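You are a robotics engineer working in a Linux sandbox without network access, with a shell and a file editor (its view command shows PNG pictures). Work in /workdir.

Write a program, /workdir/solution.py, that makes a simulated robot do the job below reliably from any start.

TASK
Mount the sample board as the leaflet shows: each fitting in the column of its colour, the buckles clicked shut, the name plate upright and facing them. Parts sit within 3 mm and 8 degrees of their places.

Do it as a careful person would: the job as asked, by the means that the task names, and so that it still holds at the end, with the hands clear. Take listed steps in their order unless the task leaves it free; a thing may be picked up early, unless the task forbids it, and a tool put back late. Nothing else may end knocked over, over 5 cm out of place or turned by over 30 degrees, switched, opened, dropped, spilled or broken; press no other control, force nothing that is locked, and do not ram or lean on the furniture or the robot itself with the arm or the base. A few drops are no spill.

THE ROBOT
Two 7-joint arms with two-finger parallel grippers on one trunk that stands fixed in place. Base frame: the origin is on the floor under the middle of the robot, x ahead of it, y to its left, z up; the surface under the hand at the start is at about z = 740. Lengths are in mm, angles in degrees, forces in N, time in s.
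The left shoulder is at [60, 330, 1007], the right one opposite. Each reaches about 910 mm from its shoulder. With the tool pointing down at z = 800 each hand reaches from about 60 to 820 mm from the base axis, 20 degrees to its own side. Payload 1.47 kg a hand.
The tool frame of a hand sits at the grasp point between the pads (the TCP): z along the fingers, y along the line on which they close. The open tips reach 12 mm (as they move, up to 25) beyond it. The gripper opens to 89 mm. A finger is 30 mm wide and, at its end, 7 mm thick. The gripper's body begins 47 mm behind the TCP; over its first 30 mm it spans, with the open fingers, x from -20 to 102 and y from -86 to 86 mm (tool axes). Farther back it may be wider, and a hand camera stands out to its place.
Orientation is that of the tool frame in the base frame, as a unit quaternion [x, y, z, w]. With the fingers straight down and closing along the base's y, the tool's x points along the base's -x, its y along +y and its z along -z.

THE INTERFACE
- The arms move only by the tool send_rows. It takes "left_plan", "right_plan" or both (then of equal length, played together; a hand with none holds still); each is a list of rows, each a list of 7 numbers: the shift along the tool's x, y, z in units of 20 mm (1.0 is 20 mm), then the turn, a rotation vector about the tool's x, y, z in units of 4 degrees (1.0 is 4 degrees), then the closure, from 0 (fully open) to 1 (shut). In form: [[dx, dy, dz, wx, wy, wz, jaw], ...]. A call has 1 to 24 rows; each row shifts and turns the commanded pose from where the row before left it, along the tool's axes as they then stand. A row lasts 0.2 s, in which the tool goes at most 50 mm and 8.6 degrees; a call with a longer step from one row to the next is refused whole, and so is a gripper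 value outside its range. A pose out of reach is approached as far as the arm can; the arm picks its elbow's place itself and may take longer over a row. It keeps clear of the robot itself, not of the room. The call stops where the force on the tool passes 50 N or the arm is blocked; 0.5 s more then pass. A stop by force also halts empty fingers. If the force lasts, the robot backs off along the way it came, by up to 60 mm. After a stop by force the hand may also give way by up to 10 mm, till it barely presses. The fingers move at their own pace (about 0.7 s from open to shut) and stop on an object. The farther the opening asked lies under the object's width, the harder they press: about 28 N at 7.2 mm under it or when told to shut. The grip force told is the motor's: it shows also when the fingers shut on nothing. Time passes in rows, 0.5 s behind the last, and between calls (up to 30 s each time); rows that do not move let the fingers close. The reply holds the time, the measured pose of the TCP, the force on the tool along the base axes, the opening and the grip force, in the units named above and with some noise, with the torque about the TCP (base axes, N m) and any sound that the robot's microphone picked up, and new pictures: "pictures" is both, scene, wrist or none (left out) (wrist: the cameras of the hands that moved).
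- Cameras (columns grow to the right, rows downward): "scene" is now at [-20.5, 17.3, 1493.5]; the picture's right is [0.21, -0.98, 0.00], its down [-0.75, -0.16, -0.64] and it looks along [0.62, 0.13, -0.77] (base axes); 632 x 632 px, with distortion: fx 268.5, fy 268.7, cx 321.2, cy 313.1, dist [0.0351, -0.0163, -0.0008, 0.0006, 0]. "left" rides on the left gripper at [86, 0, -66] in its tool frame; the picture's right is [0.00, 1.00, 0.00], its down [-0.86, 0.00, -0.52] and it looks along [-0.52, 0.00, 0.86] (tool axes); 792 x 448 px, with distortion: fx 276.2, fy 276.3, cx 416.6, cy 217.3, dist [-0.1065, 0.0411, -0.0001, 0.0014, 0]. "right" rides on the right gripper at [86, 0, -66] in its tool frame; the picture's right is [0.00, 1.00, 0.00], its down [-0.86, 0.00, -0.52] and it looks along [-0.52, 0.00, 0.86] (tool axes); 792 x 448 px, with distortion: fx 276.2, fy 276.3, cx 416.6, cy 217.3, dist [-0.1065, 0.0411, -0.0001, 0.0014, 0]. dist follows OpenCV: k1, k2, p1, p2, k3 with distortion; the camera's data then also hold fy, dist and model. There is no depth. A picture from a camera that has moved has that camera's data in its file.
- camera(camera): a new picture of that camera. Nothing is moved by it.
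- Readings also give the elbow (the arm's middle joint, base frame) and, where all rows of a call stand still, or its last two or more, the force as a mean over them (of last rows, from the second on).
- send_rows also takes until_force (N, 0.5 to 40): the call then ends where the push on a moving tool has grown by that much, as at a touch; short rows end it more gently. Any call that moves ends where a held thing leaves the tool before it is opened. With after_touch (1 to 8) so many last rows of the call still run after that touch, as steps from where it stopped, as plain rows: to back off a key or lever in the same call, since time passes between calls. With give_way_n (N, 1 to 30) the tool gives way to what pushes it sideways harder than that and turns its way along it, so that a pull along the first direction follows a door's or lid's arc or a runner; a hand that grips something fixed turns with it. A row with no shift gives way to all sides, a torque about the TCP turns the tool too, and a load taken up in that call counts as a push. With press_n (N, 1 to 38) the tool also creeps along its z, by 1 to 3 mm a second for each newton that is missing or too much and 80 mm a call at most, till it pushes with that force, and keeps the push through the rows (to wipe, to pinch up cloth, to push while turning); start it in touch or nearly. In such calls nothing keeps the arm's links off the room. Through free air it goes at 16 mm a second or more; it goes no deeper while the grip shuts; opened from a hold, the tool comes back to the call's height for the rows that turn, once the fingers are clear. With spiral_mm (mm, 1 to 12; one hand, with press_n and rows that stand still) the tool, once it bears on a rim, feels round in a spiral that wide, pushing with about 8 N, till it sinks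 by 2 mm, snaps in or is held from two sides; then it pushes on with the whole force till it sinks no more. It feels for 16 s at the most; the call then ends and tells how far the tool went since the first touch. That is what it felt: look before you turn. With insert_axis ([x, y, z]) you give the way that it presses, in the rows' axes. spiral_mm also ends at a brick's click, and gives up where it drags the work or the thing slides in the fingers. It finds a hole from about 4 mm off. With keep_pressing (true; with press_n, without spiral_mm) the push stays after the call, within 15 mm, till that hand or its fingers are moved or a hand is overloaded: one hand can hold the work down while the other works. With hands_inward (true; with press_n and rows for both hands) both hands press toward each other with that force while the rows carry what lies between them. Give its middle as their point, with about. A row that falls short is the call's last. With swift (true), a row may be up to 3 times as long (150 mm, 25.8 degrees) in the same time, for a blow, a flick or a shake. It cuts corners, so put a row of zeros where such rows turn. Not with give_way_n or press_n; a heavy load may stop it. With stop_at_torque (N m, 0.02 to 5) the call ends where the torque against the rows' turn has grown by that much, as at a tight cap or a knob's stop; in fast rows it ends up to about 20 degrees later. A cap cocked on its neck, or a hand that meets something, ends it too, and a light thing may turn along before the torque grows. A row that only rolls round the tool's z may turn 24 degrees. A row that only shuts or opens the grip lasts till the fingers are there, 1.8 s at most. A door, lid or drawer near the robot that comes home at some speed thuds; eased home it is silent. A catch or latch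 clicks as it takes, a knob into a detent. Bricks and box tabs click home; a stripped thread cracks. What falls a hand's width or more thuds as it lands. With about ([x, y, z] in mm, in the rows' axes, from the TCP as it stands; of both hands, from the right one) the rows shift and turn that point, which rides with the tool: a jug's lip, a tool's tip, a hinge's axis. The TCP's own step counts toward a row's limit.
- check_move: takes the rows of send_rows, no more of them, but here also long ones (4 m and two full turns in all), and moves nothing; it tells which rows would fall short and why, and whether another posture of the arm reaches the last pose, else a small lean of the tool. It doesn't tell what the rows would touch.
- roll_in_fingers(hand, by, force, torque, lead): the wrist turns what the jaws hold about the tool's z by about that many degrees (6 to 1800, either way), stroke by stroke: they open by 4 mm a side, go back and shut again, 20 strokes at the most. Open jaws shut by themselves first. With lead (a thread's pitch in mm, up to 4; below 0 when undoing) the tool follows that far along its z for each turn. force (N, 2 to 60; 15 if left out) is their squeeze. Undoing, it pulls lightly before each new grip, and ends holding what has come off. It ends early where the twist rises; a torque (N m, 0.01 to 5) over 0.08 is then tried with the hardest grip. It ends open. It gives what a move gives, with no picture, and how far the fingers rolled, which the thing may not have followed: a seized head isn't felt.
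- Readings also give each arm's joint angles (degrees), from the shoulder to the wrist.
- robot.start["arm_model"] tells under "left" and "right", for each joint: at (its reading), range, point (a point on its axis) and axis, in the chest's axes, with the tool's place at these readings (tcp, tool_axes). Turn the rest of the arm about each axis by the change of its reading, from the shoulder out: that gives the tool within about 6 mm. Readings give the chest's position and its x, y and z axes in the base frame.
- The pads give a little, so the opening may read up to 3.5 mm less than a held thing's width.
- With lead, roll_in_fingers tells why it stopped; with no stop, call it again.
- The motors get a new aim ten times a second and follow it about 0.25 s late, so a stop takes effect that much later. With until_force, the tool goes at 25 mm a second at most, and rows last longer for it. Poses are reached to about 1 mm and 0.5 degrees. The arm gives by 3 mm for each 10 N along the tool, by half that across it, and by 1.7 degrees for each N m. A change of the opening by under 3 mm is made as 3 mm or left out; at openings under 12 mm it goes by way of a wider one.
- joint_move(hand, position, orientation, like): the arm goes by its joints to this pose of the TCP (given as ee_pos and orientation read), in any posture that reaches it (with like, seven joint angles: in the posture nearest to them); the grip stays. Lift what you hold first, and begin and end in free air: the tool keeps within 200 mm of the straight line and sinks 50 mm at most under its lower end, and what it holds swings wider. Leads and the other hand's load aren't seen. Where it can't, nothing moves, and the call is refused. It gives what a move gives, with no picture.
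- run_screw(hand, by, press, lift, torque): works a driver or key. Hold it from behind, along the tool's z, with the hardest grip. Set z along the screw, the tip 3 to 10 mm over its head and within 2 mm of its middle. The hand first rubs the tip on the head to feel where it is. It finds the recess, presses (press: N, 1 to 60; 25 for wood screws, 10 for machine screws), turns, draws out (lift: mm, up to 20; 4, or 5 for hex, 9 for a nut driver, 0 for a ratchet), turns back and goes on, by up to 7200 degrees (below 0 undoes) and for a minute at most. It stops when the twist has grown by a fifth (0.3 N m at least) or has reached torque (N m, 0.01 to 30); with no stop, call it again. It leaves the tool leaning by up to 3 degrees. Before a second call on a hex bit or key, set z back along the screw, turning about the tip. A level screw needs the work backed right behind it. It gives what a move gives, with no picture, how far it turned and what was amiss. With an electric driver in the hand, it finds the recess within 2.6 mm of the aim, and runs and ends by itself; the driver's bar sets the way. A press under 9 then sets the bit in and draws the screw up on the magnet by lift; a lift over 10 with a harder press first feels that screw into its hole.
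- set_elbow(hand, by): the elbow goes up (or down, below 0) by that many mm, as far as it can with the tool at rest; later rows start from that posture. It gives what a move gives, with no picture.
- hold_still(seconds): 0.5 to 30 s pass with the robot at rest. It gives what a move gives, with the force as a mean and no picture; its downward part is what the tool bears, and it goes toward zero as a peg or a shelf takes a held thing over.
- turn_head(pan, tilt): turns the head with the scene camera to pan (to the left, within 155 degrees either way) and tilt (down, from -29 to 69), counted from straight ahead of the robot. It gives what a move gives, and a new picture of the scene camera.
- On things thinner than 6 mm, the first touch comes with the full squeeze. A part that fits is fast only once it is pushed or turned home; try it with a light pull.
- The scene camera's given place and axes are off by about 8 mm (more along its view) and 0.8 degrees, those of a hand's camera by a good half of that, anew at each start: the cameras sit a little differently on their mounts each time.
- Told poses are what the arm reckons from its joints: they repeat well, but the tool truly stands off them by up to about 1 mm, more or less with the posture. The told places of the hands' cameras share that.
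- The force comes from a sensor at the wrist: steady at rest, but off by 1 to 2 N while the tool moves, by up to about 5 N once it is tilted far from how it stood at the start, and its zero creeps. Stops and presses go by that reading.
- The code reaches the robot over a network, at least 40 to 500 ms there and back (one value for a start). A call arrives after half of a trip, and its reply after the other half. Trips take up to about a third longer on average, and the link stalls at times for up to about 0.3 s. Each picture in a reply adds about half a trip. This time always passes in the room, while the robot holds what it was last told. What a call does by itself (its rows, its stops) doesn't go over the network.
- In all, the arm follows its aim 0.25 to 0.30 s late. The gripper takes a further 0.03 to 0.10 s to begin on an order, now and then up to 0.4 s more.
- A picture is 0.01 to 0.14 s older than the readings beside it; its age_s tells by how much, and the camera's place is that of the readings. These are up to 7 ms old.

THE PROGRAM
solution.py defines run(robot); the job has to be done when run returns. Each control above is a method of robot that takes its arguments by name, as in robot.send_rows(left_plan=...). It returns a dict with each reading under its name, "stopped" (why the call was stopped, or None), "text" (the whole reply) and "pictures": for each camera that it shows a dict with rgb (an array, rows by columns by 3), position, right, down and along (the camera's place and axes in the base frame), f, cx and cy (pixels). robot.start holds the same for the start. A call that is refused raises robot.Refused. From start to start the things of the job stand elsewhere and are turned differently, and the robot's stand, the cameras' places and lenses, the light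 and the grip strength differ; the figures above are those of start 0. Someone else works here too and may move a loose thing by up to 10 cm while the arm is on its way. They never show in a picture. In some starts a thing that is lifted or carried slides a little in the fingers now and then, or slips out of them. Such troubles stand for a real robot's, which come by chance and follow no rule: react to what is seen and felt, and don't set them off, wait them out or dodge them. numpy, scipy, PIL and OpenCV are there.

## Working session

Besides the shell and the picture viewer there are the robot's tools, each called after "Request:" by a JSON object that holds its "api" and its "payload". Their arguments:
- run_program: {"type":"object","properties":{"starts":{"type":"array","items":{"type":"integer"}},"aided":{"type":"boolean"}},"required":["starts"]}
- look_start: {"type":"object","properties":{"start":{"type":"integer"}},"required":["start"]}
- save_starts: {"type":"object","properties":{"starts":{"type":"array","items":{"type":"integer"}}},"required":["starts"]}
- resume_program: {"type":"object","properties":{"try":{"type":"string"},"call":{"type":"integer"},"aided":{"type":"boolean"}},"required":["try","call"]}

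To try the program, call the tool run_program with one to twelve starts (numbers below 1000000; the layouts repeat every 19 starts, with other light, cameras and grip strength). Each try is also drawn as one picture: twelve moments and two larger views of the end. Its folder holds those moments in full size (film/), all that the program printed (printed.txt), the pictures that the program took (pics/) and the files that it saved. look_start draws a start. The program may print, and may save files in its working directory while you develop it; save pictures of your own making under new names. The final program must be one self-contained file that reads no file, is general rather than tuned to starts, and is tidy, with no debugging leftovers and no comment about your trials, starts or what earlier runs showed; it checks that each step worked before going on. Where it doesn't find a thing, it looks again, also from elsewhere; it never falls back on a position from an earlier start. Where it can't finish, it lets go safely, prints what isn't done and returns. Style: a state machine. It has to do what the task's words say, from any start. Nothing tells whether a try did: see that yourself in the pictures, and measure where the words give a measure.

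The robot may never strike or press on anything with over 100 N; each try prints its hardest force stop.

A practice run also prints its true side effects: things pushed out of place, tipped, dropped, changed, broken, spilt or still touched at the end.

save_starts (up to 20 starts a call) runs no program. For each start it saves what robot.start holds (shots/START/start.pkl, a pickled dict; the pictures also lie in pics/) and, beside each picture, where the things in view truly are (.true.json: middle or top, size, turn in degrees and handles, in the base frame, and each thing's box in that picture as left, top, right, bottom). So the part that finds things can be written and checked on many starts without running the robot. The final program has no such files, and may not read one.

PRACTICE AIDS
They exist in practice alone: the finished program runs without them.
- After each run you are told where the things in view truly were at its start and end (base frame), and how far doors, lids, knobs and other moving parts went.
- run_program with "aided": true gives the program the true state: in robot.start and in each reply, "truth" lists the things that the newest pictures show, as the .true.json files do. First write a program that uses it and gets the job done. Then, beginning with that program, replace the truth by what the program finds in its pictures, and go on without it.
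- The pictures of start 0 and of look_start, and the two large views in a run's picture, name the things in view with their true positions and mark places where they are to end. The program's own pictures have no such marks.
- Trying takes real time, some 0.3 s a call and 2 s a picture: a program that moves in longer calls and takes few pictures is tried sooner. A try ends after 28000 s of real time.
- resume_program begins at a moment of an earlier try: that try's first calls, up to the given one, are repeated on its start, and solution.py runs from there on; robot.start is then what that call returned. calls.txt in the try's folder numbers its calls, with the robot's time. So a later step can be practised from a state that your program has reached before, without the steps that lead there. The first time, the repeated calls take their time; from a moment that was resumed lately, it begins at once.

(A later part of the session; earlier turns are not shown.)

```bash
cd /workdir && cat src/a_shapes.py src/b_vision.py
```

```text
"""Mounts the sample board in the leaflet's order.

Lengths are in mm and angles in degrees; poses are 4x4 matrices, in the base
frame unless named otherwise. The board's frame lies in the middle of its top,
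x from the labels to the name plate. A part's frame lies in the middle of its
underside and has the board's axes once the part is mounted.
"""
import copy
import itertools

import cv2
import numpy as np
from scipy.ndimage import gaussian_filter1d, map_coordinates
from scipy.optimize import least_squares, linear_sum_assignment
from scipy.spatial.transform import Rotation

inv = np.linalg.inv
norm = np.linalg.norm


# ---------------------------------------------------------------- poses

def frame(x=0.0, y=0.0, z=0.0, yaw=0.0, pitch=0.0, roll=0.0):
    pose = np.eye(4)
    pose[:3, :3] = Rotation.from_euler('ZYX', [yaw, pitch, roll], degrees=True).as_matrix()
    pose[:3, 3] = x, y, z
    return pose


def from_twist(twist):
    """The pose of a shift and a rotation vector."""
    pose = np.eye(4)
    pose[:3, :3] = cv2.Rodrigues(np.radians(np.asarray(twist[3:], float)))[0]
    pose[:3, 3] = twist[:3]
    return pose


def to_twist(pose):
    return np.r_[pose[:3, 3], Rotation.from_matrix(pose[:3, :3]).as_rotvec(degrees=True)]


def nudged(pose, twist):
    """The pose shifted along, and turned about, the base axes at its own origin."""
    out = pose.copy()
    out[:3, :3] = from_twist(twist)[:3, :3] @ pose[:3, :3]
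    out[:3, 3] += twist[:3]
    return out


def shifted(pose, shift):
    out = pose.copy()
    out[:3, 3] += shift
    return out


def raised(pose, height):
    return shifted(pose, (0.0, 0.0, height))


def difference(pose, origin):
    """The twist that nudges origin to pose."""
    turn = Rotation.from_matrix(pose[:3, :3] @ origin[:3, :3].T)
    return np.r_[pose[:3, 3] - origin[:3, 3], turn.as_rotvec(degrees=True)]


def apply(pose, points):
    return np.asarray(points, float) @ pose[:3, :3].T + pose[:3, 3]


def heading(pose):
    return np.degrees(np.arctan2(pose[1, 0], pose[0, 0]))


def wrap(angle):
    return (angle + 180.0) % 360.0 - 180.0


def turned_like(pose, other):
    """The pose or its half turn, whichever heads more like the other."""
    return pose if abs(wrap(heading(pose) - heading(other))) <= 90 else pose @ frame(yaw=180)


# ---------------------------------------------------------------- shapes

def rectangle(x0, x1, y0, y1):
    return np.array([(x0, y0), (x1, y0), (x1, y1), (x0, y1)], float)


def circle(radius, x=0.0, y=0.0, count=20):
    angles = np.arange(count) * 2 * np.pi / count
    return np.c_[x + radius * np.cos(angles), y + radius * np.sin(angles)]


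def around(point, radius=18.0):
    """Four points round a point, on its level."""
    return point + np.c_[circle(radius, count=4), np.zeros(4)]


def dee(back, straight, front, half_width):
    """A D's outline: flat at x = back, with straight sides up to x = straight."""
    angles = np.radians(np.linspace(-90, 90, 15))
    bow = np.c_[straight + (front - straight) * np.cos(angles), half_width * np.sin(angles)]
    return np.vstack([[(back, -half_width)], bow, [(back, half_width)]])


def mirrored(half):
    """A whole outline from its half on the +y side, given from +x to -x."""
    half = np.array(half, float)
    return np.vstack([half, half[::-1] * (1, -1)])


class Shape:
    """Flat faces in groups. Painting goes from the far group to the near one,
    and within a group from the walls to the caps."""

    def __init__(self):
        self.points = np.zeros((0, 3))
        self.loops, self.normals, self.centres = [], [], []
        self.groups, self.caps, self.inner = [], [], []

    def _ring(self, outline, z):
        first = len(self.points)
        self.points = np.vstack([self.points, np.c_[outline, np.broadcast_to(z, len(outline))]])
        return np.arange(first, len(self.points))

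    def _face(self, loops, normal, group, cap, inner=False):
        self.loops.append(loops)
        self.normals.append(np.array(normal) / norm(normal))
        self.centres.append(self.points[loops[0]].mean(0))
        self.groups.append(group)
        self.caps.append(cap)
        self.inner.append(inner)

    def _walls(self, low, high, group, inner):
        for i in range(len(low)):
            quad = np.array([low[i - 1], low[i], high[i], high[i - 1]])
            a, b, c, d = self.points[quad]
            self._face([quad], np.cross(c - a, d - b) * (-1 if inner else 1), group, False, inner)

    def tube(self, levels, holes=(), group=0):
        """A body through anticlockwise outlines at rising heights, with holes right through it."""
        rings = [self._ring(outline, z) for z, outline in levels]
        for low, high in zip(rings, rings[1:]):
            self._walls(low, high, group, False)
        bottom, top = [rings[0]], [rings[-1]]
        for hole in holes:
            bottom.append(self._ring(hole, levels[0][0]))
            top.append(self._ring(hole, levels[-1][0]))
            self._walls(bottom[-1], top[-1], group, True)
        self._face(bottom, (0, 0, -1), group, True)
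        self._face(top, (0, 0, 1), group, True)
        return self

    def prism(self, outline, z0, z1, holes=(), group=0):
        return self.tube([(z0, outline), (z1, outline)], holes, group)

    def opening(self, points, normal, group=0):
        """A dark opening in a wall."""
        self._face([self._ring(points[:, :2], points[:, 2])], normal, group, True, True)
        return self

    def done(self):
        self.normals, self.centres = np.array(self.normals), np.array(self.centres)
        self.groups, self.caps, self.inner = map(np.array, (self.groups, self.caps, self.inner))
        self.group_centres = np.array([self.centres[self.groups == g].mean(0) for g in self.groups])
        self.low, self.high = self.points.min(0), self.points.max(0)
        self.middle = (self.low + self.high) / 2
        return self

    def above(self, z):
        """What shows of the shape when it stands z deep in a socket."""
        shape = copy.copy(self)
        shape.points = np.maximum(self.points, (-np.inf, -np.inf, z))
        return shape


PLATE_HEIGHT, LETTERING_Z = 32.0, 20.5
LOCK_HOLE_Z = 15.2


def plate_shape(_):
    return Shape().prism(rectangle(-5, 5, -50, 50), 0, PLATE_HEIGHT).done()


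def lock_shape(_):
    shape = Shape()
    for group, (radius, z0, z1) in enumerate(((8.0, 0, 21), (5.3, 21, 25), (7.3, 25, 30))):
        shape.prism(circle(radius), z0, z1, group=group)
    y, z = circle(2.6, 0, LOCK_HOLE_Z, 12).T
    for side in (1, -1):
        shape.opening(np.c_[side * np.sqrt(64 - y ** 2), y, z], (side, 0, 0))
    return shape.done()


def cord_end_shape(_):
    profile = ((0, 7.5), (5, 7.9), (12, 7.3), (19, 6.0))
    shape = Shape().tube([(z, circle(radius)) for z, radius in profile], [circle(3.2)])
    return shape.opening(np.c_[circle(5.0), np.full(20, -0.01)], (0, 0, -1)).done()


def ring_depth(strap):
    return 18.5 + strap * 0.285


def ring_shape(strap):
    back, front = -ring_depth(strap) / 2, ring_depth(strap) / 2
    hole = dee(back + 4.5, back + 9.5, front - 4.5, strap / 2)
    return Shape().prism(dee(back, back + 9.5, front, strap / 2 + 4.5), 0, 8, [hole]).done()


def slider_shape(strap):
    half = strap / 2
    slots = [rectangle(-8, -2, -half, half), rectangle(2, 8, -half, half)]
    return Shape().prism(rectangle(-12, 12, -half - 4, half + 4), 0, 8, slots).done()


def housing_shape(strap):
    half, wide = strap / 2, strap / 2 + 5
    outline = mirrored([(23, wide - 1), (12, wide - 1), (12, wide), (7, wide), (2, wide - 7),
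                        (-8, wide - 7), (-13.5, wide), (-23, wide)])
    shape = Shape().prism(outline, 0, 12, [rectangle(12, 18, -half, half)])
    y, z = rectangle(2 - wide, wide - 2, 2, 10).T
    return shape.opening(np.c_[np.full(4, -23.0), y, z], (-1, 0, 0)).done()


def plug_shape(strap):
    half, wide = strap / 2, strap / 2 + 5
    outline = mirrored([(-2, wide), (-9.3, wide), (-9.3, wide - 1), (-26, wide - 1)])
    shape = Shape().prism(outline, 0, 12, [rectangle(-21, -9.3, -half, half)])
    shape.prism(rectangle(-17, -13.3, -half, half), 3, 9)
    prong = np.array([(-2, -7.3), (26, -7.3), (26, -6), (19, -3.3), (-2, -3.3)]) + (0, wide)
    middle = mirrored([(24, 0.7), (20, 2), (-2, 2)])
    for outline in (prong, prong[::-1] * (1, -1), middle):
        shape.prism(outline, 2.5, 9.5, group=1)
    return shape.done()


# ---------------------------------------------------------------- the board and its parts

TABLE_Z = 740.0
BOARD_THICKNESS = 16.0
BOARD_HALF = np.array([131.0, 149.0])
FIELD_HALF = np.array([126.5, 144.1])
COLUMNS = {'white': (38.0, -95.0), 'purple': (32.0, 0.0), 'orange': (25.0, 95.0)}  # strap, y
SHAPES = {'name plate': plate_shape, 'barrel lock': lock_shape, 'cord end': cord_end_shape,
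          'strap ring': ring_shape, 'strap slider': slider_shape,
          'buckle housing': housing_shape, 'buckle prong': plug_shape}  # in the leaflet's order
HOLDER_HEIGHT = {'name plate': 8.3, 'barrel lock': 7.0, 'cord end': 13.0, 'strap ring': 6.0,
                 'strap slider': 8.0, 'buckle housing': 8.0, 'buckle prong': 10.0}
BOSS_X = 39.4


def place_on_board(kind, colour):
    """Where a part belongs, in the board's frame."""
    if kind == 'name plate':
        return frame(120.5)
    strap, y = COLUMNS[colour]
    x, aside = {'barrel lock': (92.5, 22), 'cord end': (92.5, -22),
                'strap ring': (BOSS_X - 5.45 + ring_depth(strap) / 2, 0), 'strap slider': (6.5, 0),
                'buckle housing': (-44.5, 0), 'buckle prong': (-65.5, 0)}[kind]
    return frame(x, y + aside)


def label_outline(colour):
    y = COLUMNS[colour][1]
    return rectangle(-124.1, -110.0, y - 37.6, y + 37.6)


def holder_outlines():
    """Outline, holes and height of each holder on the board."""
    holders = [(rectangle(110.5, 130.5, -55, 55), [rectangle(114.8, 126.2, -50.8, 50.8)], 8.3)]
    for strap, y in COLUMNS.values():
        half = strap / 2 - 1.05
        for x in (-29.5, 1.5, 11.5):
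            holders.append((rectangle(x - 2.15, x + 2.15, y - half, y + half), [], 8.0))
        front = BOSS_X + ring_depth(strap) - 10.9
        holders.append((dee(BOSS_X, BOSS_X + 3.9, front, half) + (0, y), [], 6.0))
        holders.append((circle(12, 92.5, y + 22), [circle(8.6, 92.5, y + 22)], 7.0))
        holders.append((circle(2.6, 92.5, y - 22, 8), [], 12.5))
    return holders


def holders_shape():
    shape = Shape()
    for outline, holes, height in holder_outlines():
        shape.prism(outline, 0, height, holes)
    return shape.done()


def slab(outline, z0, z1):
    """A flat body, its sides cut into short pieces so that they can bend with a lens."""
    pieces = np.linspace(outline, np.roll(outline, -1, 0), 10, endpoint=False, axis=1)
    return Shape().prism(pieces.reshape(-1, 2), z0, z1).done()


HOLDERS = holders_shape()
BOARD_OUTLINE = rectangle(*np.outer(BOARD_HALF, (-1, 1)).ravel())
FIELD_OUTLINE = rectangle(*np.outer(FIELD_HALF, (-1, 1)).ravel())
BOARD_PIECES = ([(slab(BOARD_OUTLINE, -BOARD_THICKNESS, 0), 'orange'), (slab(FIELD_OUTLINE, -0.1, 0), 'field')]
                + [(slab(label_outline(colour), 0, 0.1), colour) for colour in COLUMNS]
                + [(HOLDERS, 'white')])  # from the bottom up, with the colours they pass for


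# ---------------------------------------------------------------- the gripper

JAW_SPAN = 88.8
CAMERA_AT = (86.0, 0.0, -66.0)


def tip_depth(opening):
    """How far the finger tips reach beyond the TCP."""
    return np.interp(opening, [0, 8, 22, 36, 49, 62, 76, 89],
                     [24.3, 25.1, 25.3, 24.6, 22.9, 20.7, 17.2, 12.4])


def finger_boxes(opening):
    """The fingers as boxes (x0, x1, y0, y1, z0, z1) in the tool frame."""
    tip, pad = tip_depth(opening), opening / 2
    knuckle = np.interp(opening, [8, 27, 53, 89], [57, 65, 75, 87])
    one = [(pad, pad + 7, tip - 10, tip), (pad, pad + 13, tip - 36, tip - 10),
           (pad, pad + 24, tip - 48, tip - 36), (pad, (pad + 24 + knuckle) / 2, tip - 56, tip - 48),
           (pad, knuckle, -100, tip - 56)]
    return [(-15, 15, min(s * y0, s * y1), max(s * y0, s * y1), z0, z1)
            for y0, y1, z0, z1 in one for s in (1, -1)]


BODY_BOXES = [(-24, 32, -54, 54, -75, -47), (-40, 40, -54, 54, -330, -62),
              (30, 113, -16, 16, -110, -60), (-58, -30, -30, 30, -125, -78)]
BODY_CORNERS = np.vstack([list(itertools.product(b[:2], b[2:4], b[4:])) for b in BODY_BOXES])


# ---------------------------------------------------------------- pictures

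MAT_COLOUR = np.array([73.0, 90.0, 73.0])
FEATURES = {'orange': (1, 0, -1), 'purple': (0.3, -1, 0.7), 'white': (0.4, 0, 0.4)}


def told_pose(picture):
    u, _, v = np.linalg.svd(np.column_stack([picture[k] for k in ('right', 'down', 'along')]))
    pose = frame(*picture['position'])
    pose[:3, :3] = u @ v
    return pose


class View:
    """One picture with its camera's pose and, for a hand's camera, the state of that hand."""

    def __init__(self, picture, pose, tool=None, opening=JAW_SPAN):
        self.rgb = np.asarray(picture['rgb'])[..., :3].astype(np.float32)
        self.size = np.array(self.rgb.shape[1::-1])
        self.focal = np.array([picture['f'], picture.get('fy', picture['f'])])
        self.centre = np.array([picture['cx'], picture['cy']])
        self.dist = np.array(picture.get('dist', np.zeros(5)), float)
        self.pose, self.tool, self.opening = pose, tool, opening
        self._classes = None

    def project(self, points):
        local = (np.asarray(points, float) - self.pose[:3, 3]) @ self.pose[:3, :3]
        depth = np.maximum(local[..., 2], 1.0)
        x, y = local[..., 0] / depth, local[..., 1] / depth
        k1, k2, p1, p2, k3 = self.dist
        r = np.minimum(x * x + y * y, 4.0)
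        gain = 1 + r * (k1 + r * (k2 + r * k3))
        bent = np.stack([x * gain + 2 * p1 * x * y + p2 * (r + 2 * x * x),
                         y * gain + p1 * (r + 2 * y * y) + 2 * p2 * x * y], -1)
        return np.clip(bent * self.focal + self.centre, -9999, 9999)

    def at_height(self, pixels, z):
        """Where the pixels' rays meet the level z."""
        matrix = np.diag([*self.focal, 1.0])
        matrix[:2, 2] = self.centre
        flat = cv2.undistortPointsIter(np.array(pixels, float).reshape(-1, 1, 2), matrix,
                                       self.dist, None, None, (3, 40, 1e-6))[:, 0]
        rays = np.c_[flat, np.ones(len(flat))] @ self.pose[:3, :3].T
        reach = (z - self.pose[2, 3]) / np.minimum(rays[:, 2], -0.02)
        return self.pose[:3, 3] + rays * reach[:, None]

    def lookup(self, image, points, outside=0):
        """The values of a picture-sized image at these points."""
        pixels = np.rint(self.project(points)).astype(int)
        inside = np.all((pixels >= 0) & (pixels < self.size), -1)
        pixels[~inside] = 0
        values = image[pixels[..., 1], pixels[..., 0]]
        values[~inside] = outside
        return values

    def cover(self, bodies, grow=0):
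        """The mask of some convex bodies, each given by its points."""
        mask = np.zeros(self.rgb.shape[:2], np.uint8)
        for points in bodies:
            hull = cv2.convexHull(np.rint(self.project(points) * 8).astype(np.int32))
            cv2.fillConvexPoly(mask, hull, 1, shift=3)
        return grown(mask, grow)

    def hand_mask(self, grow):
        if self.tool is None:
            return self.cover([])
        boxes = [box[:4] + (max(box[4], -75), box[5])
                 for box in finger_boxes(self.opening) + BODY_BOXES[:1]]
        return self.cover([apply(self.tool, list(itertools.product(b[:2], b[2:4], b[4:])))
                           for b in boxes], grow)

    def shows(self, points, margin=3):
        """Whether all the points are in the picture and clear of the hand."""
        free = ~self.hand_mask(margin)
        free[:margin], free[-margin:] = False, False
        return self.lookup(free, points, False).all()

    @property
    def classes(self):
        """Masks by colour, balanced on the green mat. Yellow counts as orange. Strong light pales
        the colours, up to a glare that may be any of them."""
        if self._classes is None:
            raw = balanced = cv2.GaussianBlur(self.rgb, (0, 0), 0.8) + 1
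            r, g, b = cv2.split(raw)
            green = (g > 1.08 * r) & (g > 1.05 * b) & (g > 45)
            if green.mean() > 0.02:
                balanced = raw * np.float32(MAT_COLOUR / np.median(raw[green], 0))
            r, g, b = cv2.split(balanced)
            low, high = balanced.min(2), balanced.max(2)

            def pale(more, less, by):
                lead = np.minimum(*(image[..., more] - image[..., less] for image in (raw, balanced)))
                return (raw.max(2) > 190) & (lead > by)

            pale_orange = pale(0, 2, 26) & (g < 1.1 * r) & (g > b)
            self._classes = {
                'mat': (g > 1.1 * r) & (g > 1.1 * b) & (g > 25) & ((g < 170) | green),
                'field': (b > 1.02 * r) & (b > 0.98 * g) & (high < 1.35 * low) & (g > 45) & (g < 175),
                'orange': (r > 1.55 * b) & (r - b > 35) & (g < 1.15 * r) | pale_orange,
                'purple': (b > 1.35 * g) & (r > 1.1 * g) & (b - g > 22) | pale(2, 1, 18) & pale(0, 1, 12),
                'white': (low > 115) & (high < 1.16 * low) | (raw.min(2) > 215) & ~pale_orange,
                'glare': raw.min(2) > 205}
        return self._classes


def grown(mask, pixels):
    disc = cv2.getStructuringElement(cv2.MORPH_ELLIPSE, (2 * pixels + 1,) * 2)
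    return cv2.dilate(mask.astype(np.uint8), disc) > 0


def resolution(view, point):
    """Pixels to the millimetre at a point."""
    return view.focal[0] / norm(np.asarray(point) - view.pose[:3, 3], axis=-1)


def paint(view, shape, pose, box, fine=3):
    """Draws a shape into a box (left, top, right, bottom) of the view. The channels tell how
    much of each pixel is top, wall and inside, and which way the wall faces."""
    eye = (view.pose[:3, 3] - pose[:3, 3]) @ pose[:3, :3]
    sight = eye - shape.centres
    front = np.flatnonzero(np.einsum('ij,ij->i', sight, shape.normals) > 0)
    nearness = np.where(shape.caps, -np.einsum('ij,ij->i', sight, shape.normals),
                        -norm(sight, axis=1))
    order = np.lexsort((nearness[front], shape.caps[front],
                        -norm(eye - shape.group_centres[front], axis=1)))
    normals = shape.normals @ pose[:3, :3].T
    across = np.cross(pose[:3, :3] @ eye, (0, 0, 1))
    up = np.clip(normals[:, 2], 0, 1)
    outer = ~shape.inner
    colours = np.c_[up * outer, (1 - up) * outer, shape.inner,
                    0.5 + 0.5 * outer * (normals @ across) / (norm(across) + 1e-9)] * 254
    pixels = view.project(apply(pose, shape.points)) - box[:2]
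    pixels = np.rint(((pixels + 0.5) * fine - 0.5) * 16).astype(np.int32)
    width, height = box[2] - box[0], box[3] - box[1]
    canvas = np.zeros((height * fine, width * fine, 4), np.uint8)
    canvas[..., 3] = 127
    colours = colours.tolist()
    for i in front[order]:
        cv2.fillPoly(canvas, [pixels[loop] for loop in shape.loops[i]], colours[i], shift=4)
    canvas = cv2.resize(canvas, (width, height), interpolation=cv2.INTER_AREA)
    return (canvas.astype(np.float32) - np.float32([0, 0, 0, 127])) / 254


def box_around(view, points, margin):
    pixels = view.project(points)
    low = np.clip(np.floor(pixels.min(0)) - margin, 0, view.size - 2)
    high = np.clip(np.ceil(pixels.max(0)) + margin + 1, low + 2, view.size)
    return np.r_[low, high].astype(int)


def crop(image, box):
    return image[box[1]:box[3], box[0]:box[2]]


def shaded(layers, colour):
    """A likely look of painted layers: a bright top, dimmer walls and a dark inside."""
    return layers[..., :3] @ np.float32((1, 0.25, 0) if colour == 'white' else (1, 0.55, 0.2))


def feature(view, colour, box):
    return crop(view.rgb, box) @ np.float32(FEATURES[colour])


def regress(design, target, weight):
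    """The weighted least-squares factors of the design's columns."""
    weighted = design * weight[:, None]
    gram = (weighted.T @ design).astype(float)
    return np.linalg.solve(gram + 1e-2 * np.eye(len(gram)), weighted.T @ target)


class Patch:
    """The piece of a view round a shape, with the layers of the known things (shape, pose) behind."""

    def __init__(self, view, shape, pose, backdrop):
        self.view, self.shape = view, shape
        self.box = box_around(view, apply(pose, shape.points), 8)
        self.image = crop(view.rgb, self.box).reshape(-1, 3)
        behind = crop(view.hand_mask(0), self.box).astype(np.float32)[..., None]
        for thing in backdrop:
            layers = paint(view, *thing, self.box, 2)[..., :3]
            behind = np.dstack([behind * (1 - layers.sum(2, keepdims=True)), layers])
        rows, columns = np.indices(behind.shape[:2], np.float32) / max(behind.shape[:2])
        self.behind = np.dstack([behind[..., behind.any((0, 1))], np.ones_like(rows), rows, columns])

    def basis(self, pose, blur):
        layers = paint(self.view, self.shape, pose, self.box)
        solid = layers[..., :3].sum(2)
        ground = np.dstack([self.behind, cv2.GaussianBlur(solid, (0, 0), 3)]) * (1 - solid[..., None])
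        stack = cv2.GaussianBlur(np.dstack([layers, ground]), (0, 0), blur)
        return stack.reshape(len(self.image), -1), solid

    def compare(self, pose, blur):
        """Colours the layers so that they match the picture. Returns the share of the picture's
        contrast that the shape explains."""
        self.design, solid = self.basis(pose, blur)
        near = grown(solid > 0.5, 5).ravel().astype(np.float32)
        miss = norm(self.image - self.design @ regress(self.design, self.image, near), axis=1)
        scale = max(2.5 * np.median(miss[near > 0]), 25.0) if near.any() else 25.0
        self.weight = near / (1 + (miss / scale) ** 2).astype(np.float32)
        self.colours = regress(self.design, self.image, self.weight)
        self.rest = self.image - self.design @ self.colours
        behind = self.behind.reshape(len(self.image), -1)
        without = self.image - behind @ regress(behind, self.image, self.weight)
        return 1 - (self.weight @ (self.rest ** 2).sum(1) + 1) / (self.weight @ (without ** 2).sum(1) + 1)

    def equations(self, pose, steps, blur):
        """The normal equations for how much of each step would better the match."""
        self.compare(pose, blur)
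        slopes = np.stack([(self.basis(nudged(pose, s), blur)[0] - self.basis(nudged(pose, -s), blur)[0])
                           @ self.colours / 2 for s in steps], -1)
        for k in range(len(steps)):
            slopes[..., k] -= self.design @ regress(self.design, slopes[..., k], self.weight)
        return np.einsum('p,pck,pcl->kl', self.weight, slopes, np.dstack([slopes, self.rest]), optimize=True)


def fit_shape(views, shape, pose, freedoms, backdrop=(), rounds=5):
    """Moves a shape along the twists in freedoms till its shaded drawings match the pictures.
    Returns the pose and the share of the pictures' contrast that the shape explains."""
    def pixel_step(twist):
        moved = [views[0].project(apply(nudged(pose, twist * k), shape.points[::3])) for k in (0, 0.01)]
        return 0.007 / (norm(moved[1] - moved[0], axis=1).max() + 1e-4)

    patches = [Patch(view, shape, pose, backdrop) for view in views]
    steps = np.array([twist * pixel_step(twist) for twist in np.array(freedoms, float)])
    for turn in range(rounds):
        system = sum(patch.equations(pose, steps, 1.3 if turn < 2 else 0.9) for patch in patches)
        gram, pull = system[:, :-1], system[:, -1]
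        amounts = np.linalg.solve(gram + np.eye(len(steps)) * (1e-3 * np.trace(gram) + 1), pull)
        pose = nudged(pose, np.clip(amounts, -3, 3) @ steps)
    return pose, np.mean([patch.compare(pose, 0.9) for patch in patches])


ON_A_LEVEL = [(1, 0, 0, 0, 0, 0), (0, 1, 0, 0, 0, 0), (0, 0, 0, 0, 0, 1)]
```

```bash
cd /workdir && cat src/c_find.py src/d_hand.py
```

```text
# ---------------------------------------------------------------- finding the board

def board_drawing(yaw, scale):
    """The board from above in rough colours, rows along x and columns along y, and its mask."""
    half = int(norm(BOARD_HALF) * scale) + 8
    canvas = np.zeros((2 * half + 1, 2 * half + 1, 3), np.float32) + np.float32(MAT_COLOUR)
    paints = {'white': (215, 215, 215), 'purple': (150, 85, 180), 'orange': (205, 115, 60)}
    layers = [(BOARD_OUTLINE, (170, 125, 85)), (FIELD_OUTLINE, (100, 103, 112))]
    layers += [(label_outline(colour), paints[colour]) for colour in COLUMNS]
    layers += [(outline, (180, 178, 170)) for outline, _, _ in holder_outlines()]
    for outline, colour in layers:
        pixels = outline @ frame(yaw=yaw)[:2, :2].T * scale + half
        cv2.fillPoly(canvas, [np.rint(pixels[:, ::-1] * 8).astype(np.int32)], colour, shift=3)
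    edge = int(np.max(np.abs(frame(yaw=yaw)[:2, :2]) @ BOARD_HALF) * scale) + 5
    return canvas[half - edge:half + edge + 1, half - edge:half + edge + 1]


def contrasts(rgb):
    """Colour differences and brightness, without their slow changes."""
    r, g, b = cv2.split(np.log(rgb + 20))
    image = cv2.GaussianBlur(np.dstack([2 * (r - g), 2 * (b - g), 0.5 * g]), (0, 0), 1.0)
    return image - cv2.GaussianBlur(image, (0, 0), 8)


def spot_board(view, z, centre, reach, yaws, scale=0.4):
    """The board's rough pose within reach of centre, and how well it matches."""
    steps = np.arange(-reach - 210, reach + 210, 1 / scale)
    x, y = np.meshgrid(steps + centre[0], steps + centre[1], indexing='ij')
    pixels = view.project(np.dstack([x, y, np.full_like(x, z)])).astype(np.float32)
    plan = cv2.remap(cv2.GaussianBlur(view.rgb, (0, 0), 0.8), pixels, None, cv2.INTER_LINEAR)
    seen = cv2.remap((~view.hand_mask(12)).astype(np.uint8), pixels, None, cv2.INTER_NEAREST) > 0
    plan[~seen] = MAT_COLOUR
    plan = contrasts(plan) * ~grown(~seen, 2)[..., None]
    plan += np.random.default_rng(0).normal(0, 0.01, plan.shape).astype(np.float32)
    best = (None, 0.0)
    for yaw in yaws:
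        drawing = contrasts(board_drawing(yaw, scale))
        _, score, _, corner = cv2.minMaxLoc(cv2.matchTemplate(plan, drawing, cv2.TM_CCORR_NORMED))
        if score > best[1]:
            row, column = corner[1] + len(drawing) // 2, corner[0] + len(drawing) // 2
            best = (frame(x[row, column], y[row, column], z, yaw), score)
    return best


def edge_samples(outline, z, outward, channel, spacing):
    """Rows of point, normal from bright to dark, and the channel that shows the edge."""
    rows = []
    for a, b in zip(outline, np.roll(outline, -1, 0)):
        length = norm(b - a)
        count = max(1, int(length / spacing))
        normal = outward * np.array([b[1] - a[1], a[0] - b[0]]) / length
        rows += [(*(a + (b - a) * (i + 0.5) / count), z, *normal, 0, channel) for i in range(count)]
    return rows


def board_edges():
    rows = edge_samples(FIELD_OUTLINE, 0, -1, 1, 6)
    for colour in COLUMNS:
        rows += edge_samples(label_outline(colour), 0, 1, 2, 5)
    for outline, holes, height in holder_outlines():
        if height < 10:
            rows += edge_samples(outline, height, 1, 0, 4)
            for hole in holes:
                rows += edge_samples(hole, height, -1, 0, 4)
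    rows = np.array(rows)
    return rows[:, :3], rows[:, 3:6], rows[:, 6].astype(int)


BOARD_EDGES = board_edges()


def find_edges(view, channels, points, normals, kinds, reach):
    """The nearest strong edge across each sample: its pixel, its normal and whether there is one."""
    pixels = view.project(points)
    along = view.project(points + np.cross((0, 0, 0.1), normals)) - pixels
    across = along[:, ::-1] * (1, -1) / (norm(along, axis=1)[:, None] + 1e-9)
    across *= np.sign(((view.project(points + 0.1 * normals) - pixels) * across).sum(1))[:, None]
    offsets = np.arange(-reach - 1.5, reach + 1.51, 0.25)
    line = pixels[:, None] + across[:, None] * offsets[:, None]
    layer = np.broadcast_to(kinds[:, None], line.shape[:2])
    profile = map_coordinates(channels, [layer, line[..., 1], line[..., 0]], order=1, mode='nearest')
    fall = -4 * gaussian_filter1d(profile, 2, axis=1, order=1, mode='nearest')
    peak = np.argmax(fall[:, 6:-6], 1) + 6
    a, b, c = (fall[np.arange(len(peak)), peak + k] for k in (-1, 0, 1))
    offset = offsets[peak] + 0.25 * np.clip(0.5 * (a - c) / (a - 2 * b + c - 1e-9), -1, 1)
    return pixels + across * offset[:, None], across, (b > 5) & (b >= a) & (b >= c)


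def fit_board(view, board, hidden, reaches, doubt):
    """The board's pose as this view has it, and the share of its visible edges that agree.
    doubt: how far (mm, degrees) the camera may stand off its pose."""
    points, normals, kinds = BOARD_EDGES
    free = ~hidden
    free[:4], free[-4:], free[:, :25], free[:, -25:] = False, False, False, False
    shown = view.lookup(free, apply(board, points), False)
    if shown.sum() < 40:
        return board, 0.0
    points, normals = apply(board, points[shown]), normals[shown] @ board[:3, :3].T
    kinds = kinds[shown]
    rgb = view.rgb
    channels = np.stack([rgb.mean(2), rgb[..., 0] - rgb[..., 2], rgb.max(2)])
    start, twist = view.pose, np.zeros(6)
    prior = 1 / np.repeat(doubt, 3) ** 2

    def misses(trial):
        view.pose = start @ from_twist(trial)
        return ((view.project(points) - found) * across).sum(1)

    for reach in reaches:
        view.pose = start @ from_twist(twist)
        found, across, good = find_edges(view, channels, points, normals, kinds, reach)
        slopes = np.stack([(misses(twist + step) - misses(twist)) * 1e3
                           for step in np.eye(6) * 1e-3], 1)
        scale = max(0.3, reach / 6)
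        for _ in range(4):
            miss = misses(twist)
            weight = good * 0.1 / (scale ** 2 + miss ** 2)
            twist = twist - np.linalg.solve(slopes.T @ (slopes * weight[:, None]) + np.diag(prior),
                                            slopes.T @ (weight * miss) + prior * twist)
    share = np.mean(good & (np.abs(misses(twist)) < 0.6))
    corrected, view.pose = view.pose, start
    return start @ inv(corrected) @ board, share


def solve_camera(sightings, camera, board):
    """The camera's pose on the tool and the board's pose, from first guesses of both and several
    (tool's pose, board in the camera's frame). The board is level and keeps its height."""
    def unpack(x):
        return camera @ from_twist(x[:6]), nudged(board, np.array([x[6], x[7], 0, 0, 0, x[8]]))

    def misses(x):
        mount, at = unpack(x)
        noise = np.repeat((0.4, 0.08), 3)
        rows = [to_twist(inv(tool @ mount) @ at @ inv(seen)) / noise for tool, seen in sightings]
        return np.concatenate(rows + [x[:6] / np.repeat((10.0, 1.0), 3)])

    result = least_squares(misses, np.zeros(9), loss='soft_l1')
    note('camera', result.x, np.sqrt(np.mean(result.fun ** 2)), len(sightings))
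    return unpack(result.x)


# ---------------------------------------------------------------- finding the parts

class Blob:
    """A patch of one colour in a view."""

    def __init__(self, view, colour, labels, index, stats):
        left, top, width, height, self.area = stats
        self.view, self.colour = view, colour
        self.box = np.r_[np.maximum((left - 13, top - 13), 0),
                         np.minimum((left + width + 13, top + height + 13), view.size)]
        self.mask = crop(labels, self.box) == index
        self.centre = np.array([left + (width - 1) / 2, top + (height - 1) / 2])
        self.span = np.hypot(width, height)
        self.rim = grown(self.mask, 6) & ~grown(self.mask, 3)
        self._image = None

    @property
    def image(self):
        """The patch's colour feature with everything else around it levelled out."""
        if self._image is None:
            image = feature(self.view, self.colour, self.box)
            level = np.median(image[self.rim])
            self._image = np.float32(grown(self.mask, 3) * np.maximum(image - level, 0))
        return self._image

    def match(self, shape, pose, slack=5):
        """How well the shape matches, and its pose after the best shift of up to slack pixels."""
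        box = self.box + (slack, slack, -slack, -slack)
        drawing = shaded(paint(self.view, shape, pose, box, 2), self.colour)
        drawing = cv2.GaussianBlur(drawing, (0, 0), 1.0)
        if drawing.std() < 1e-3:
            return 0.0, pose
        _, score, _, corner = cv2.minMaxLoc(
            cv2.matchTemplate(self.image, drawing, cv2.TM_CCOEFF_NORMED))
        middle = apply(pose, shape.middle)
        moved = self.view.at_height(self.view.project(middle) + corner - slack, middle[2])[0]
        return score, shifted(pose, moved - middle)


def find_blobs(view, ignore):
    """Whole patches in the parts' colours that lie on the mat or the board."""
    classes, blobs = view.classes, []
    hand = view.hand_mask(4)
    ground = classes['mat'] | classes['field'] | ignore
    for colour in FEATURES:
        mask = cv2.morphologyEx((classes[colour] & ~ignore).astype(np.uint8), cv2.MORPH_CLOSE,
                                np.ones((3, 3), np.uint8))
        count, labels, stats, _ = cv2.connectedComponentsWithStats(mask)
        for index in range(1, count):
            left, top, width, height, area = stats[index]
            if area < 30 or max(width, height) > 330 or min(left, top) < 2 \
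                    or np.any(np.array([left + width, top + height]) > view.size - 2):
                continue
            blob = Blob(view, colour, labels, index, stats[index])
            if not crop(hand, blob.box)[blob.mask].any() \
                    and crop(ground, blob.box)[blob.rim].mean() > 0.55:
                blobs.append(blob)
    return blobs


def identify(blob, options, level):
    """The best (score, pose) for each of the options (shape, rest, yaws) that could be the blob."""
    view, results = blob.view, []
    for shape, rest, yaws in options:
        middle = apply(rest, shape.middle)
        spot = view.at_height(blob.centre, level + middle[2])[0]
        trials = []
        for yaw in yaws:
            pose = frame(spot[0], spot[1], level, yaw) @ shifted(rest, (-middle[0], -middle[1], 0))
            span = norm(np.ptp(view.project(apply(pose, shape.points)), axis=0))
            if 0.6 * span - 3 < blob.span < 1.25 * span + 3:
                trials.append(blob.match(shape, pose))
        results.append(max(trials, key=lambda trial: trial[0], default=(0.0, None)))
    return results


def drawn(view, things, colours):
    """The mask of where those of the things (shape, pose, colour) show that have these colours.
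    Later things hide earlier ones."""
    mask = np.zeros(view.rgb.shape[:2], bool)
    for shape, pose, colour in things:
        box = box_around(view, apply(pose, shape.points), 1)
        crop(mask, box)[paint(view, shape, pose, box, 1)[..., :3].sum(2) > 0.5] = colour in colours
    return mask


def evidence(view, colour, scenery):
    """How much each pixel speaks for the top, the wall and the inside of a thing of this colour
    that is not in the known scenery."""
    classes = view.classes
    top = wall = np.where(classes[colour], 1.0, np.where(classes['glare'], -0.2, -1.0))
    if colour == 'white':
        grey = ~(classes['mat'] | grown(classes['orange'] | classes['purple'], 1))
        wall = np.where(classes['white'], 0.8, np.where(grown(drawn(view, scenery, ['field']), 2), -0.15, 0.6))
        wall = np.where(grey, wall, -1.0)
    weights = np.dstack([top, wall, 0.4 * wall]).astype(np.float32)
    known = grown(drawn(view, scenery, [colour]), 2)
    weights[known] = np.minimum(weights[known], 0)
    weights[view.hand_mask(3)] = 0
    return weights


def support(views, weights, shape, pose):
    """How many square millimetres of the pictures' evidence speak for a shape in this pose."""
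    total = 0.0
    for view, weight in zip(views, weights):
        box = box_around(view, apply(pose, shape.points), 2)
        total += ((paint(view, shape, pose, box, 2)[..., :3] * crop(weight, box)).sum()
                  / resolution(view, pose[:3, 3]) ** 2)
    return total / len(views)


def guess_poses(views, weights, shape, turns, spot, level):
    """For each of the turns, the support and the pose at the place near spot that has the most."""
    steps = np.arange(-30, 30.1, 1.5)
    places = np.stack(np.meshgrid(spot[0] + steps, spot[1] + steps, level + np.arange(3, 60, 1.5)), -1)
    places = places.reshape(-1, 3)
    centre = np.array([spot[0], spot[1], level + 12])
    boxes = [box_around(view, centre + 80 * np.vstack([np.eye(3), -np.eye(3)])[[0, 1, 3, 4]], 20) for view in views]
    pixels = [view.project(places) - view.project(centre) for view in views]
    guesses = []
    for turn in turns:
        pose = shifted(turn, centre - apply(turn, shape.middle))
        points = apply(pose, shape.points)
        lift = places[:, 2] - centre[2] + points[:, 2].min() - level
        total = np.where(lift < -1.5, -np.inf, -0.5 * lift)
        for view, weight, box, offsets in zip(views, weights, boxes, pixels):
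            own = box_around(view, points, 1)
            own = np.r_[np.maximum(own[:2], box[:2]), np.minimum(own[2:], box[2:])]
            layers = np.ascontiguousarray(paint(view, shape, pose, own, 2)[..., :3])
            scores = cv2.matchTemplate(crop(weight, box), layers, cv2.TM_CCORR)
            column, row = np.clip(np.rint(offsets + own[:2] - box[:2]), 0, np.array(scores.shape[::-1]) - 1).astype(int).T
            total += scores[row, column] / resolution(view, centre) ** 2 / len(views)
        best = np.argmax(total)
        guesses.append((total[best], shifted(pose, places[best] - centre)))
    return sorted(guesses, key=lambda guess: -guess[0])


# ---------------------------------------------------------------- the hands

DOWN = np.diag([-1.0, 1.0, -1.0, 1.0])
WRIST_BEHIND, WRIST_ASIDE, ARM_LENGTH = 246.8, 76.0, 645.0
CARRY_Z = 845.0
RESTING_PLACE = np.array([310.0, 400.0, 950.0])


def split_turn(pose):
    """A tool's orientation as a yaw and a lean (a rotation vector) off straight down."""
    turn = Rotation.from_matrix((pose @ DOWN)[:3, :3])
    _, _, z, w = turn.as_quat()
    yaw = np.degrees(2 * np.arctan2(z, w))
    return yaw, (Rotation.from_euler('z', -yaw, degrees=True) * turn).as_rotvec(degrees=True)


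class Hand:
    """One arm with its gripper and camera. Its poses are the told ones shifted by offset,
    which puts the table at TABLE_Z and makes both arms agree."""

    def __init__(self, robot, name, readings):
        self.robot, self.name, self.readings = robot, name, readings
        self.side = 1 if name == 'left' else -1
        self.model = robot.start['arm_model'][name]
        self.chest = np.array(robot.start['chest position'], float)
        self.offset = np.zeros(3)
        self.jaw = 0.0
        self.aim = self.tool
        self.first_picture = robot.start['pictures'][name]
        self.camera = inv(self.tool) @ told_pose(self.first_picture)
        self.load = None
        self.parked = False
        self.heard = ''

    @property
    def tool(self):
        pose = np.eye(4)
        pose[:3, :3] = Rotation.from_quat(self.readings[self.name + '_orientation']).as_matrix()
        pose[:3, 3] = self.readings[self.name + '_ee_pos']
        return shifted(pose, self.offset)

    @property
    def opening(self):
        return self.readings[self.name + '_width']

    @property
    def force(self):
        return np.array(self.readings[self.name + '_contact_force'])

    @property
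    def shoulder(self):
        return self.chest + self.model['point'][0] + self.offset

    def azimuth(self, point):
        return np.degrees(np.arctan2(point[1] - self.shoulder[1], point[0] - self.shoulder[0]))

    def winding(self, pose):
        """How far the last joint stands from its end, about."""
        return (self.side * (split_turn(pose)[0] - self.azimuth(pose[:3, 3])) + 7) % 360 - 7

    def downward(self, point, winding):
        return frame(*point, self.azimuth(point) + self.side * winding) @ DOWN

    def spare_reach(self, pose):
        offset = pose[:3, 3] - WRIST_BEHIND * pose[:3, 2] - self.shoulder
        along = offset @ pose[:3, 2]
        return ARM_LENGTH - np.hypot(norm(offset - along * pose[:3, 2]) - WRIST_ASIDE, along)

    def reaches(self, pose):
        lean = norm(split_turn(pose)[1])
        return (self.spare_reach(pose) >= 0 and 6 + lean / 3 <= self.winding(pose) <= 340 - lean / 3
                and norm((pose[:3, 3] - WRIST_BEHIND * pose[:3, 2] - self.shoulder)[:2]) > 195
                and self.side * pose[1, 3] > -240
                and norm(pose[:2, 3] - RESTING_PLACE[:2] * (1, -self.side)) > 230
                and (lean < 25 or self.joints_allow(pose)))

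    def joints_allow(self, pose):
        joints, (low, high) = self.posture(pose), np.array(self.model['range']).T
        return (norm(difference(self.kinematics(joints)[0], pose)) < 1
                and np.all((joints > low + 8) & (joints < high - 8)))

    def within_reach(self, pose):
        """The pose, drawn toward the shoulder as far as it has to be."""
        inward = (self.shoulder - pose[:3, 3]) * (1, 1, 0)
        for _ in range(200):
            if self.spare_reach(pose) >= 0:
                break
            pose = shifted(pose, 2 * inward / norm(inward))
        return pose

    def line(self, start, goal, step=40.0, turn=8.0):
        """Poses on the straight way, which turn the wrist the way that it can."""
        yaws = [self.azimuth(p[:3, 3]) + self.side * self.winding(p) for p in (start, goal)]
        leans = [split_turn(p)[1] for p in (start, goal)]
        count = int(np.ceil(max(norm(goal[:3, 3] - start[:3, 3]) / step, 1e-3,
                                (abs(yaws[1] - yaws[0]) + norm(leans[1] - leans[0])) / turn)))
        return [frame(*(start[:3, 3] + t * (goal[:3, 3] - start[:3, 3])), np.interp(t, (0, 1), yaws))
                @ from_twist(np.r_[0, 0, 0, leans[0] + t * (leans[1] - leans[0])]) @ DOWN
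                for t in np.arange(1, count + 1) / count]

    def through(self, start, waypoints, step=40.0):
        return [pose for a, b in zip([start] + waypoints, waypoints) for pose in self.line(a, b, step)]

    def take(self, reply):
        self.readings.update({key: value for key, value in reply.items() if key != 'pictures'})
        self.heard += str(reply.get('heard', ''))
        return reply

    def follow(self, poses, **options):
        """Sends the poses as rows. Returns why the robot stopped, or None."""
        self.parked = False
        for first in range(0, len(poses), 24):
            stations = [self.aim] + poses[first:first + 24]
            rows = [(to_twist(inv(a) @ b) / np.repeat((20, 4), 3)).tolist() + [float(self.jaw)]
                    for a, b in zip(stations, stations[1:])]
            reply = self.take(self.robot.send_rows(**{self.name + '_plan': rows}, **options))
            if reply['stopped']:
                self.aim = self.nearest_station(stations)
                return reply['stopped']
            self.aim = stations[-1]
        return None

    def nearest_station(self, stations):
        """The pose on the way through the stations that the tool got to."""
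        tool, best = self.tool, []
        for a, b in zip(stations, stations[1:]):
            scale = np.repeat((1, 3), 3)
            step, done = difference(b, a), difference(tool, a) * scale
            part = np.clip(done @ (step * scale) / (norm(step * scale) ** 2 + 1e-9), 0, 1)
            best.append((norm(done - part * step * scale), nudged(a, part * step)))
        off, pose = min(best, key=lambda entry: entry[0])
        return pose if off < 3 else tool

    def go(self, *waypoints):
        """Moves through free air; true if the tool got there."""
        poses = [self.aim] + self.through(self.aim, list(waypoints))
        if self.follow(poses[1:]):
            passed = np.argmin([norm(difference(pose, self.tool)) for pose in poses])
            self.follow(self.line(self.aim, poses[max(0, passed - 1)]))
            return False
        for _ in range(3):
            miss = difference(self.aim, self.tool)
            if norm(miss[:3]) < 2.5 and norm(miss[3:]) < 1.5:
                return True
            self.follow([self.aim])
        self.swing(self.tool)
        return False

    def feel(self, shift, force, step):
        """Moves straight till the push grows by force; true if something stopped it."""
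        count = int(np.ceil(norm(shift) / step)) or 1
        poses = [shifted(self.aim, np.array(shift) * (i + 1) / count) for i in range(count)]
        return self.follow(poses, until_force=force) is not None

    def set_opening(self, width):
        self.jaw = float(np.clip(1 - width / JAW_SPAN, 0, 1))
        self.follow([self.aim])

    def view_of(self, picture):
        return View(picture, self.tool @ self.camera, self.tool, self.opening)

    def would_see(self, tool, points):
        """Whether the points would be well in view from this pose, with open jaws."""
        view = View(self.first_picture, tool @ self.camera, tool)
        return view.shows(points, 8) and np.all(np.abs(view.project(points)[:, 0] - view.centre[0]) < 260)

    def correct(self, shift):
        self.offset = self.offset + shift
        self.aim = shifted(self.aim, shift)

    def look(self):
        """A picture with the arm at rest."""
        rows = [[0.0] * 6 + [self.jaw]]
        reply = self.take(self.robot.send_rows(**{self.name + '_plan': rows}, pictures='wrist'))
        return self.view_of(reply['pictures'][self.name])

    def kinematics(self, joints):
        """The tool's pose at these joint angles, and its twist for a degree of each joint."""
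        pose, pivots, axes = frame(*self.chest + self.offset), [], []
        for point, axis, angle in zip(np.array(self.model['point']), np.array(self.model['axis']),
                                      np.asarray(joints) - self.model['at']):
            pivots.append(apply(pose, point))
            axes.append(pose[:3, :3] @ axis)
            turn = from_twist(np.r_[0, 0, 0, axis / norm(axis) * angle])
            pose = pose @ shifted(turn, point - apply(turn, point))
        end = frame(*self.model['tcp'])
        end[:3, :3] = np.array(self.model['tool_axes']).T
        tool = pose @ end
        return tool, np.c_[np.radians(np.cross(axes, tool[:3, 3] - pivots)), axes].T

    def posture(self, pose):
        """The joint angles for a pose, with the elbow upright over the line to the tool."""
        joints = np.array([-self.side * self.azimuth(pose[:3, 3]), 10, 0, 110, 0, 60,
                           self.winding(pose) - 178])
        for _ in range(30):
            tool, slopes = self.kinematics(joints)
            slopes[:, 2] = 0
            step = np.linalg.lstsq(slopes, difference(pose, tool), rcond=1e-4)[0]
            joints += step * min(1, 20 / (norm(step) + 1e-9))
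            if norm(step) < 0.02:
                break
        return joints

    def arc(self, start, goal):
        """The poses that a swing passes."""
        a, b = self.posture(start), self.posture(goal)
        count = int(max(np.abs(b - a) / (3, 4, 4, 5, 8, 8, 15))) + 2
        return [self.kinematics(joints)[0] for joints in np.linspace(a, b, count)]

    def legs(self, start, goal, depth=3):
        """Poses to swing through so that the tool doesn't sag on its way to goal."""
        arc, floor = self.arc(start, goal), min(start[2, 3], goal[2, 3])
        if not depth or min(pose[2, 3] for pose in arc) > floor - 10:
            return [goal]
        middle = arc[len(arc) // 2]
        middle = self.within_reach(raised(middle, floor + 8 - middle[2, 3]))
        return self.legs(start, middle, depth - 1) + self.legs(middle, goal, depth - 1)

    def swing(self, goal, splits=2):
        """Goes to a pose by the joints, in shorter stretches if need be; true if the tool got there."""
        self.parked = False
        try:
            reply = self.take(self.robot.joint_move(
                hand=self.name, position=(goal[:3, 3] - self.offset).tolist(),
                orientation=Rotation.from_matrix(goal[:3, :3]).as_quat().tolist(),
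                like=self.posture(goal).tolist()))
        except self.robot.Refused:
            note('REFUSED', splits, self.aim, goal, self.posture(goal))
            if not splits:
                return self.follow(self.line(self.aim, goal)) is None
            arc = self.arc(self.aim, goal)
            return self.swing(arc[len(arc) // 2], splits - 1) and self.swing(goal, splits - 1)
        self.aim = self.tool if reply['stopped'] else goal
        return not reply['stopped']

    def resting_pose(self):
        return self.downward(RESTING_PLACE * (1, self.side, 1), 20)
```

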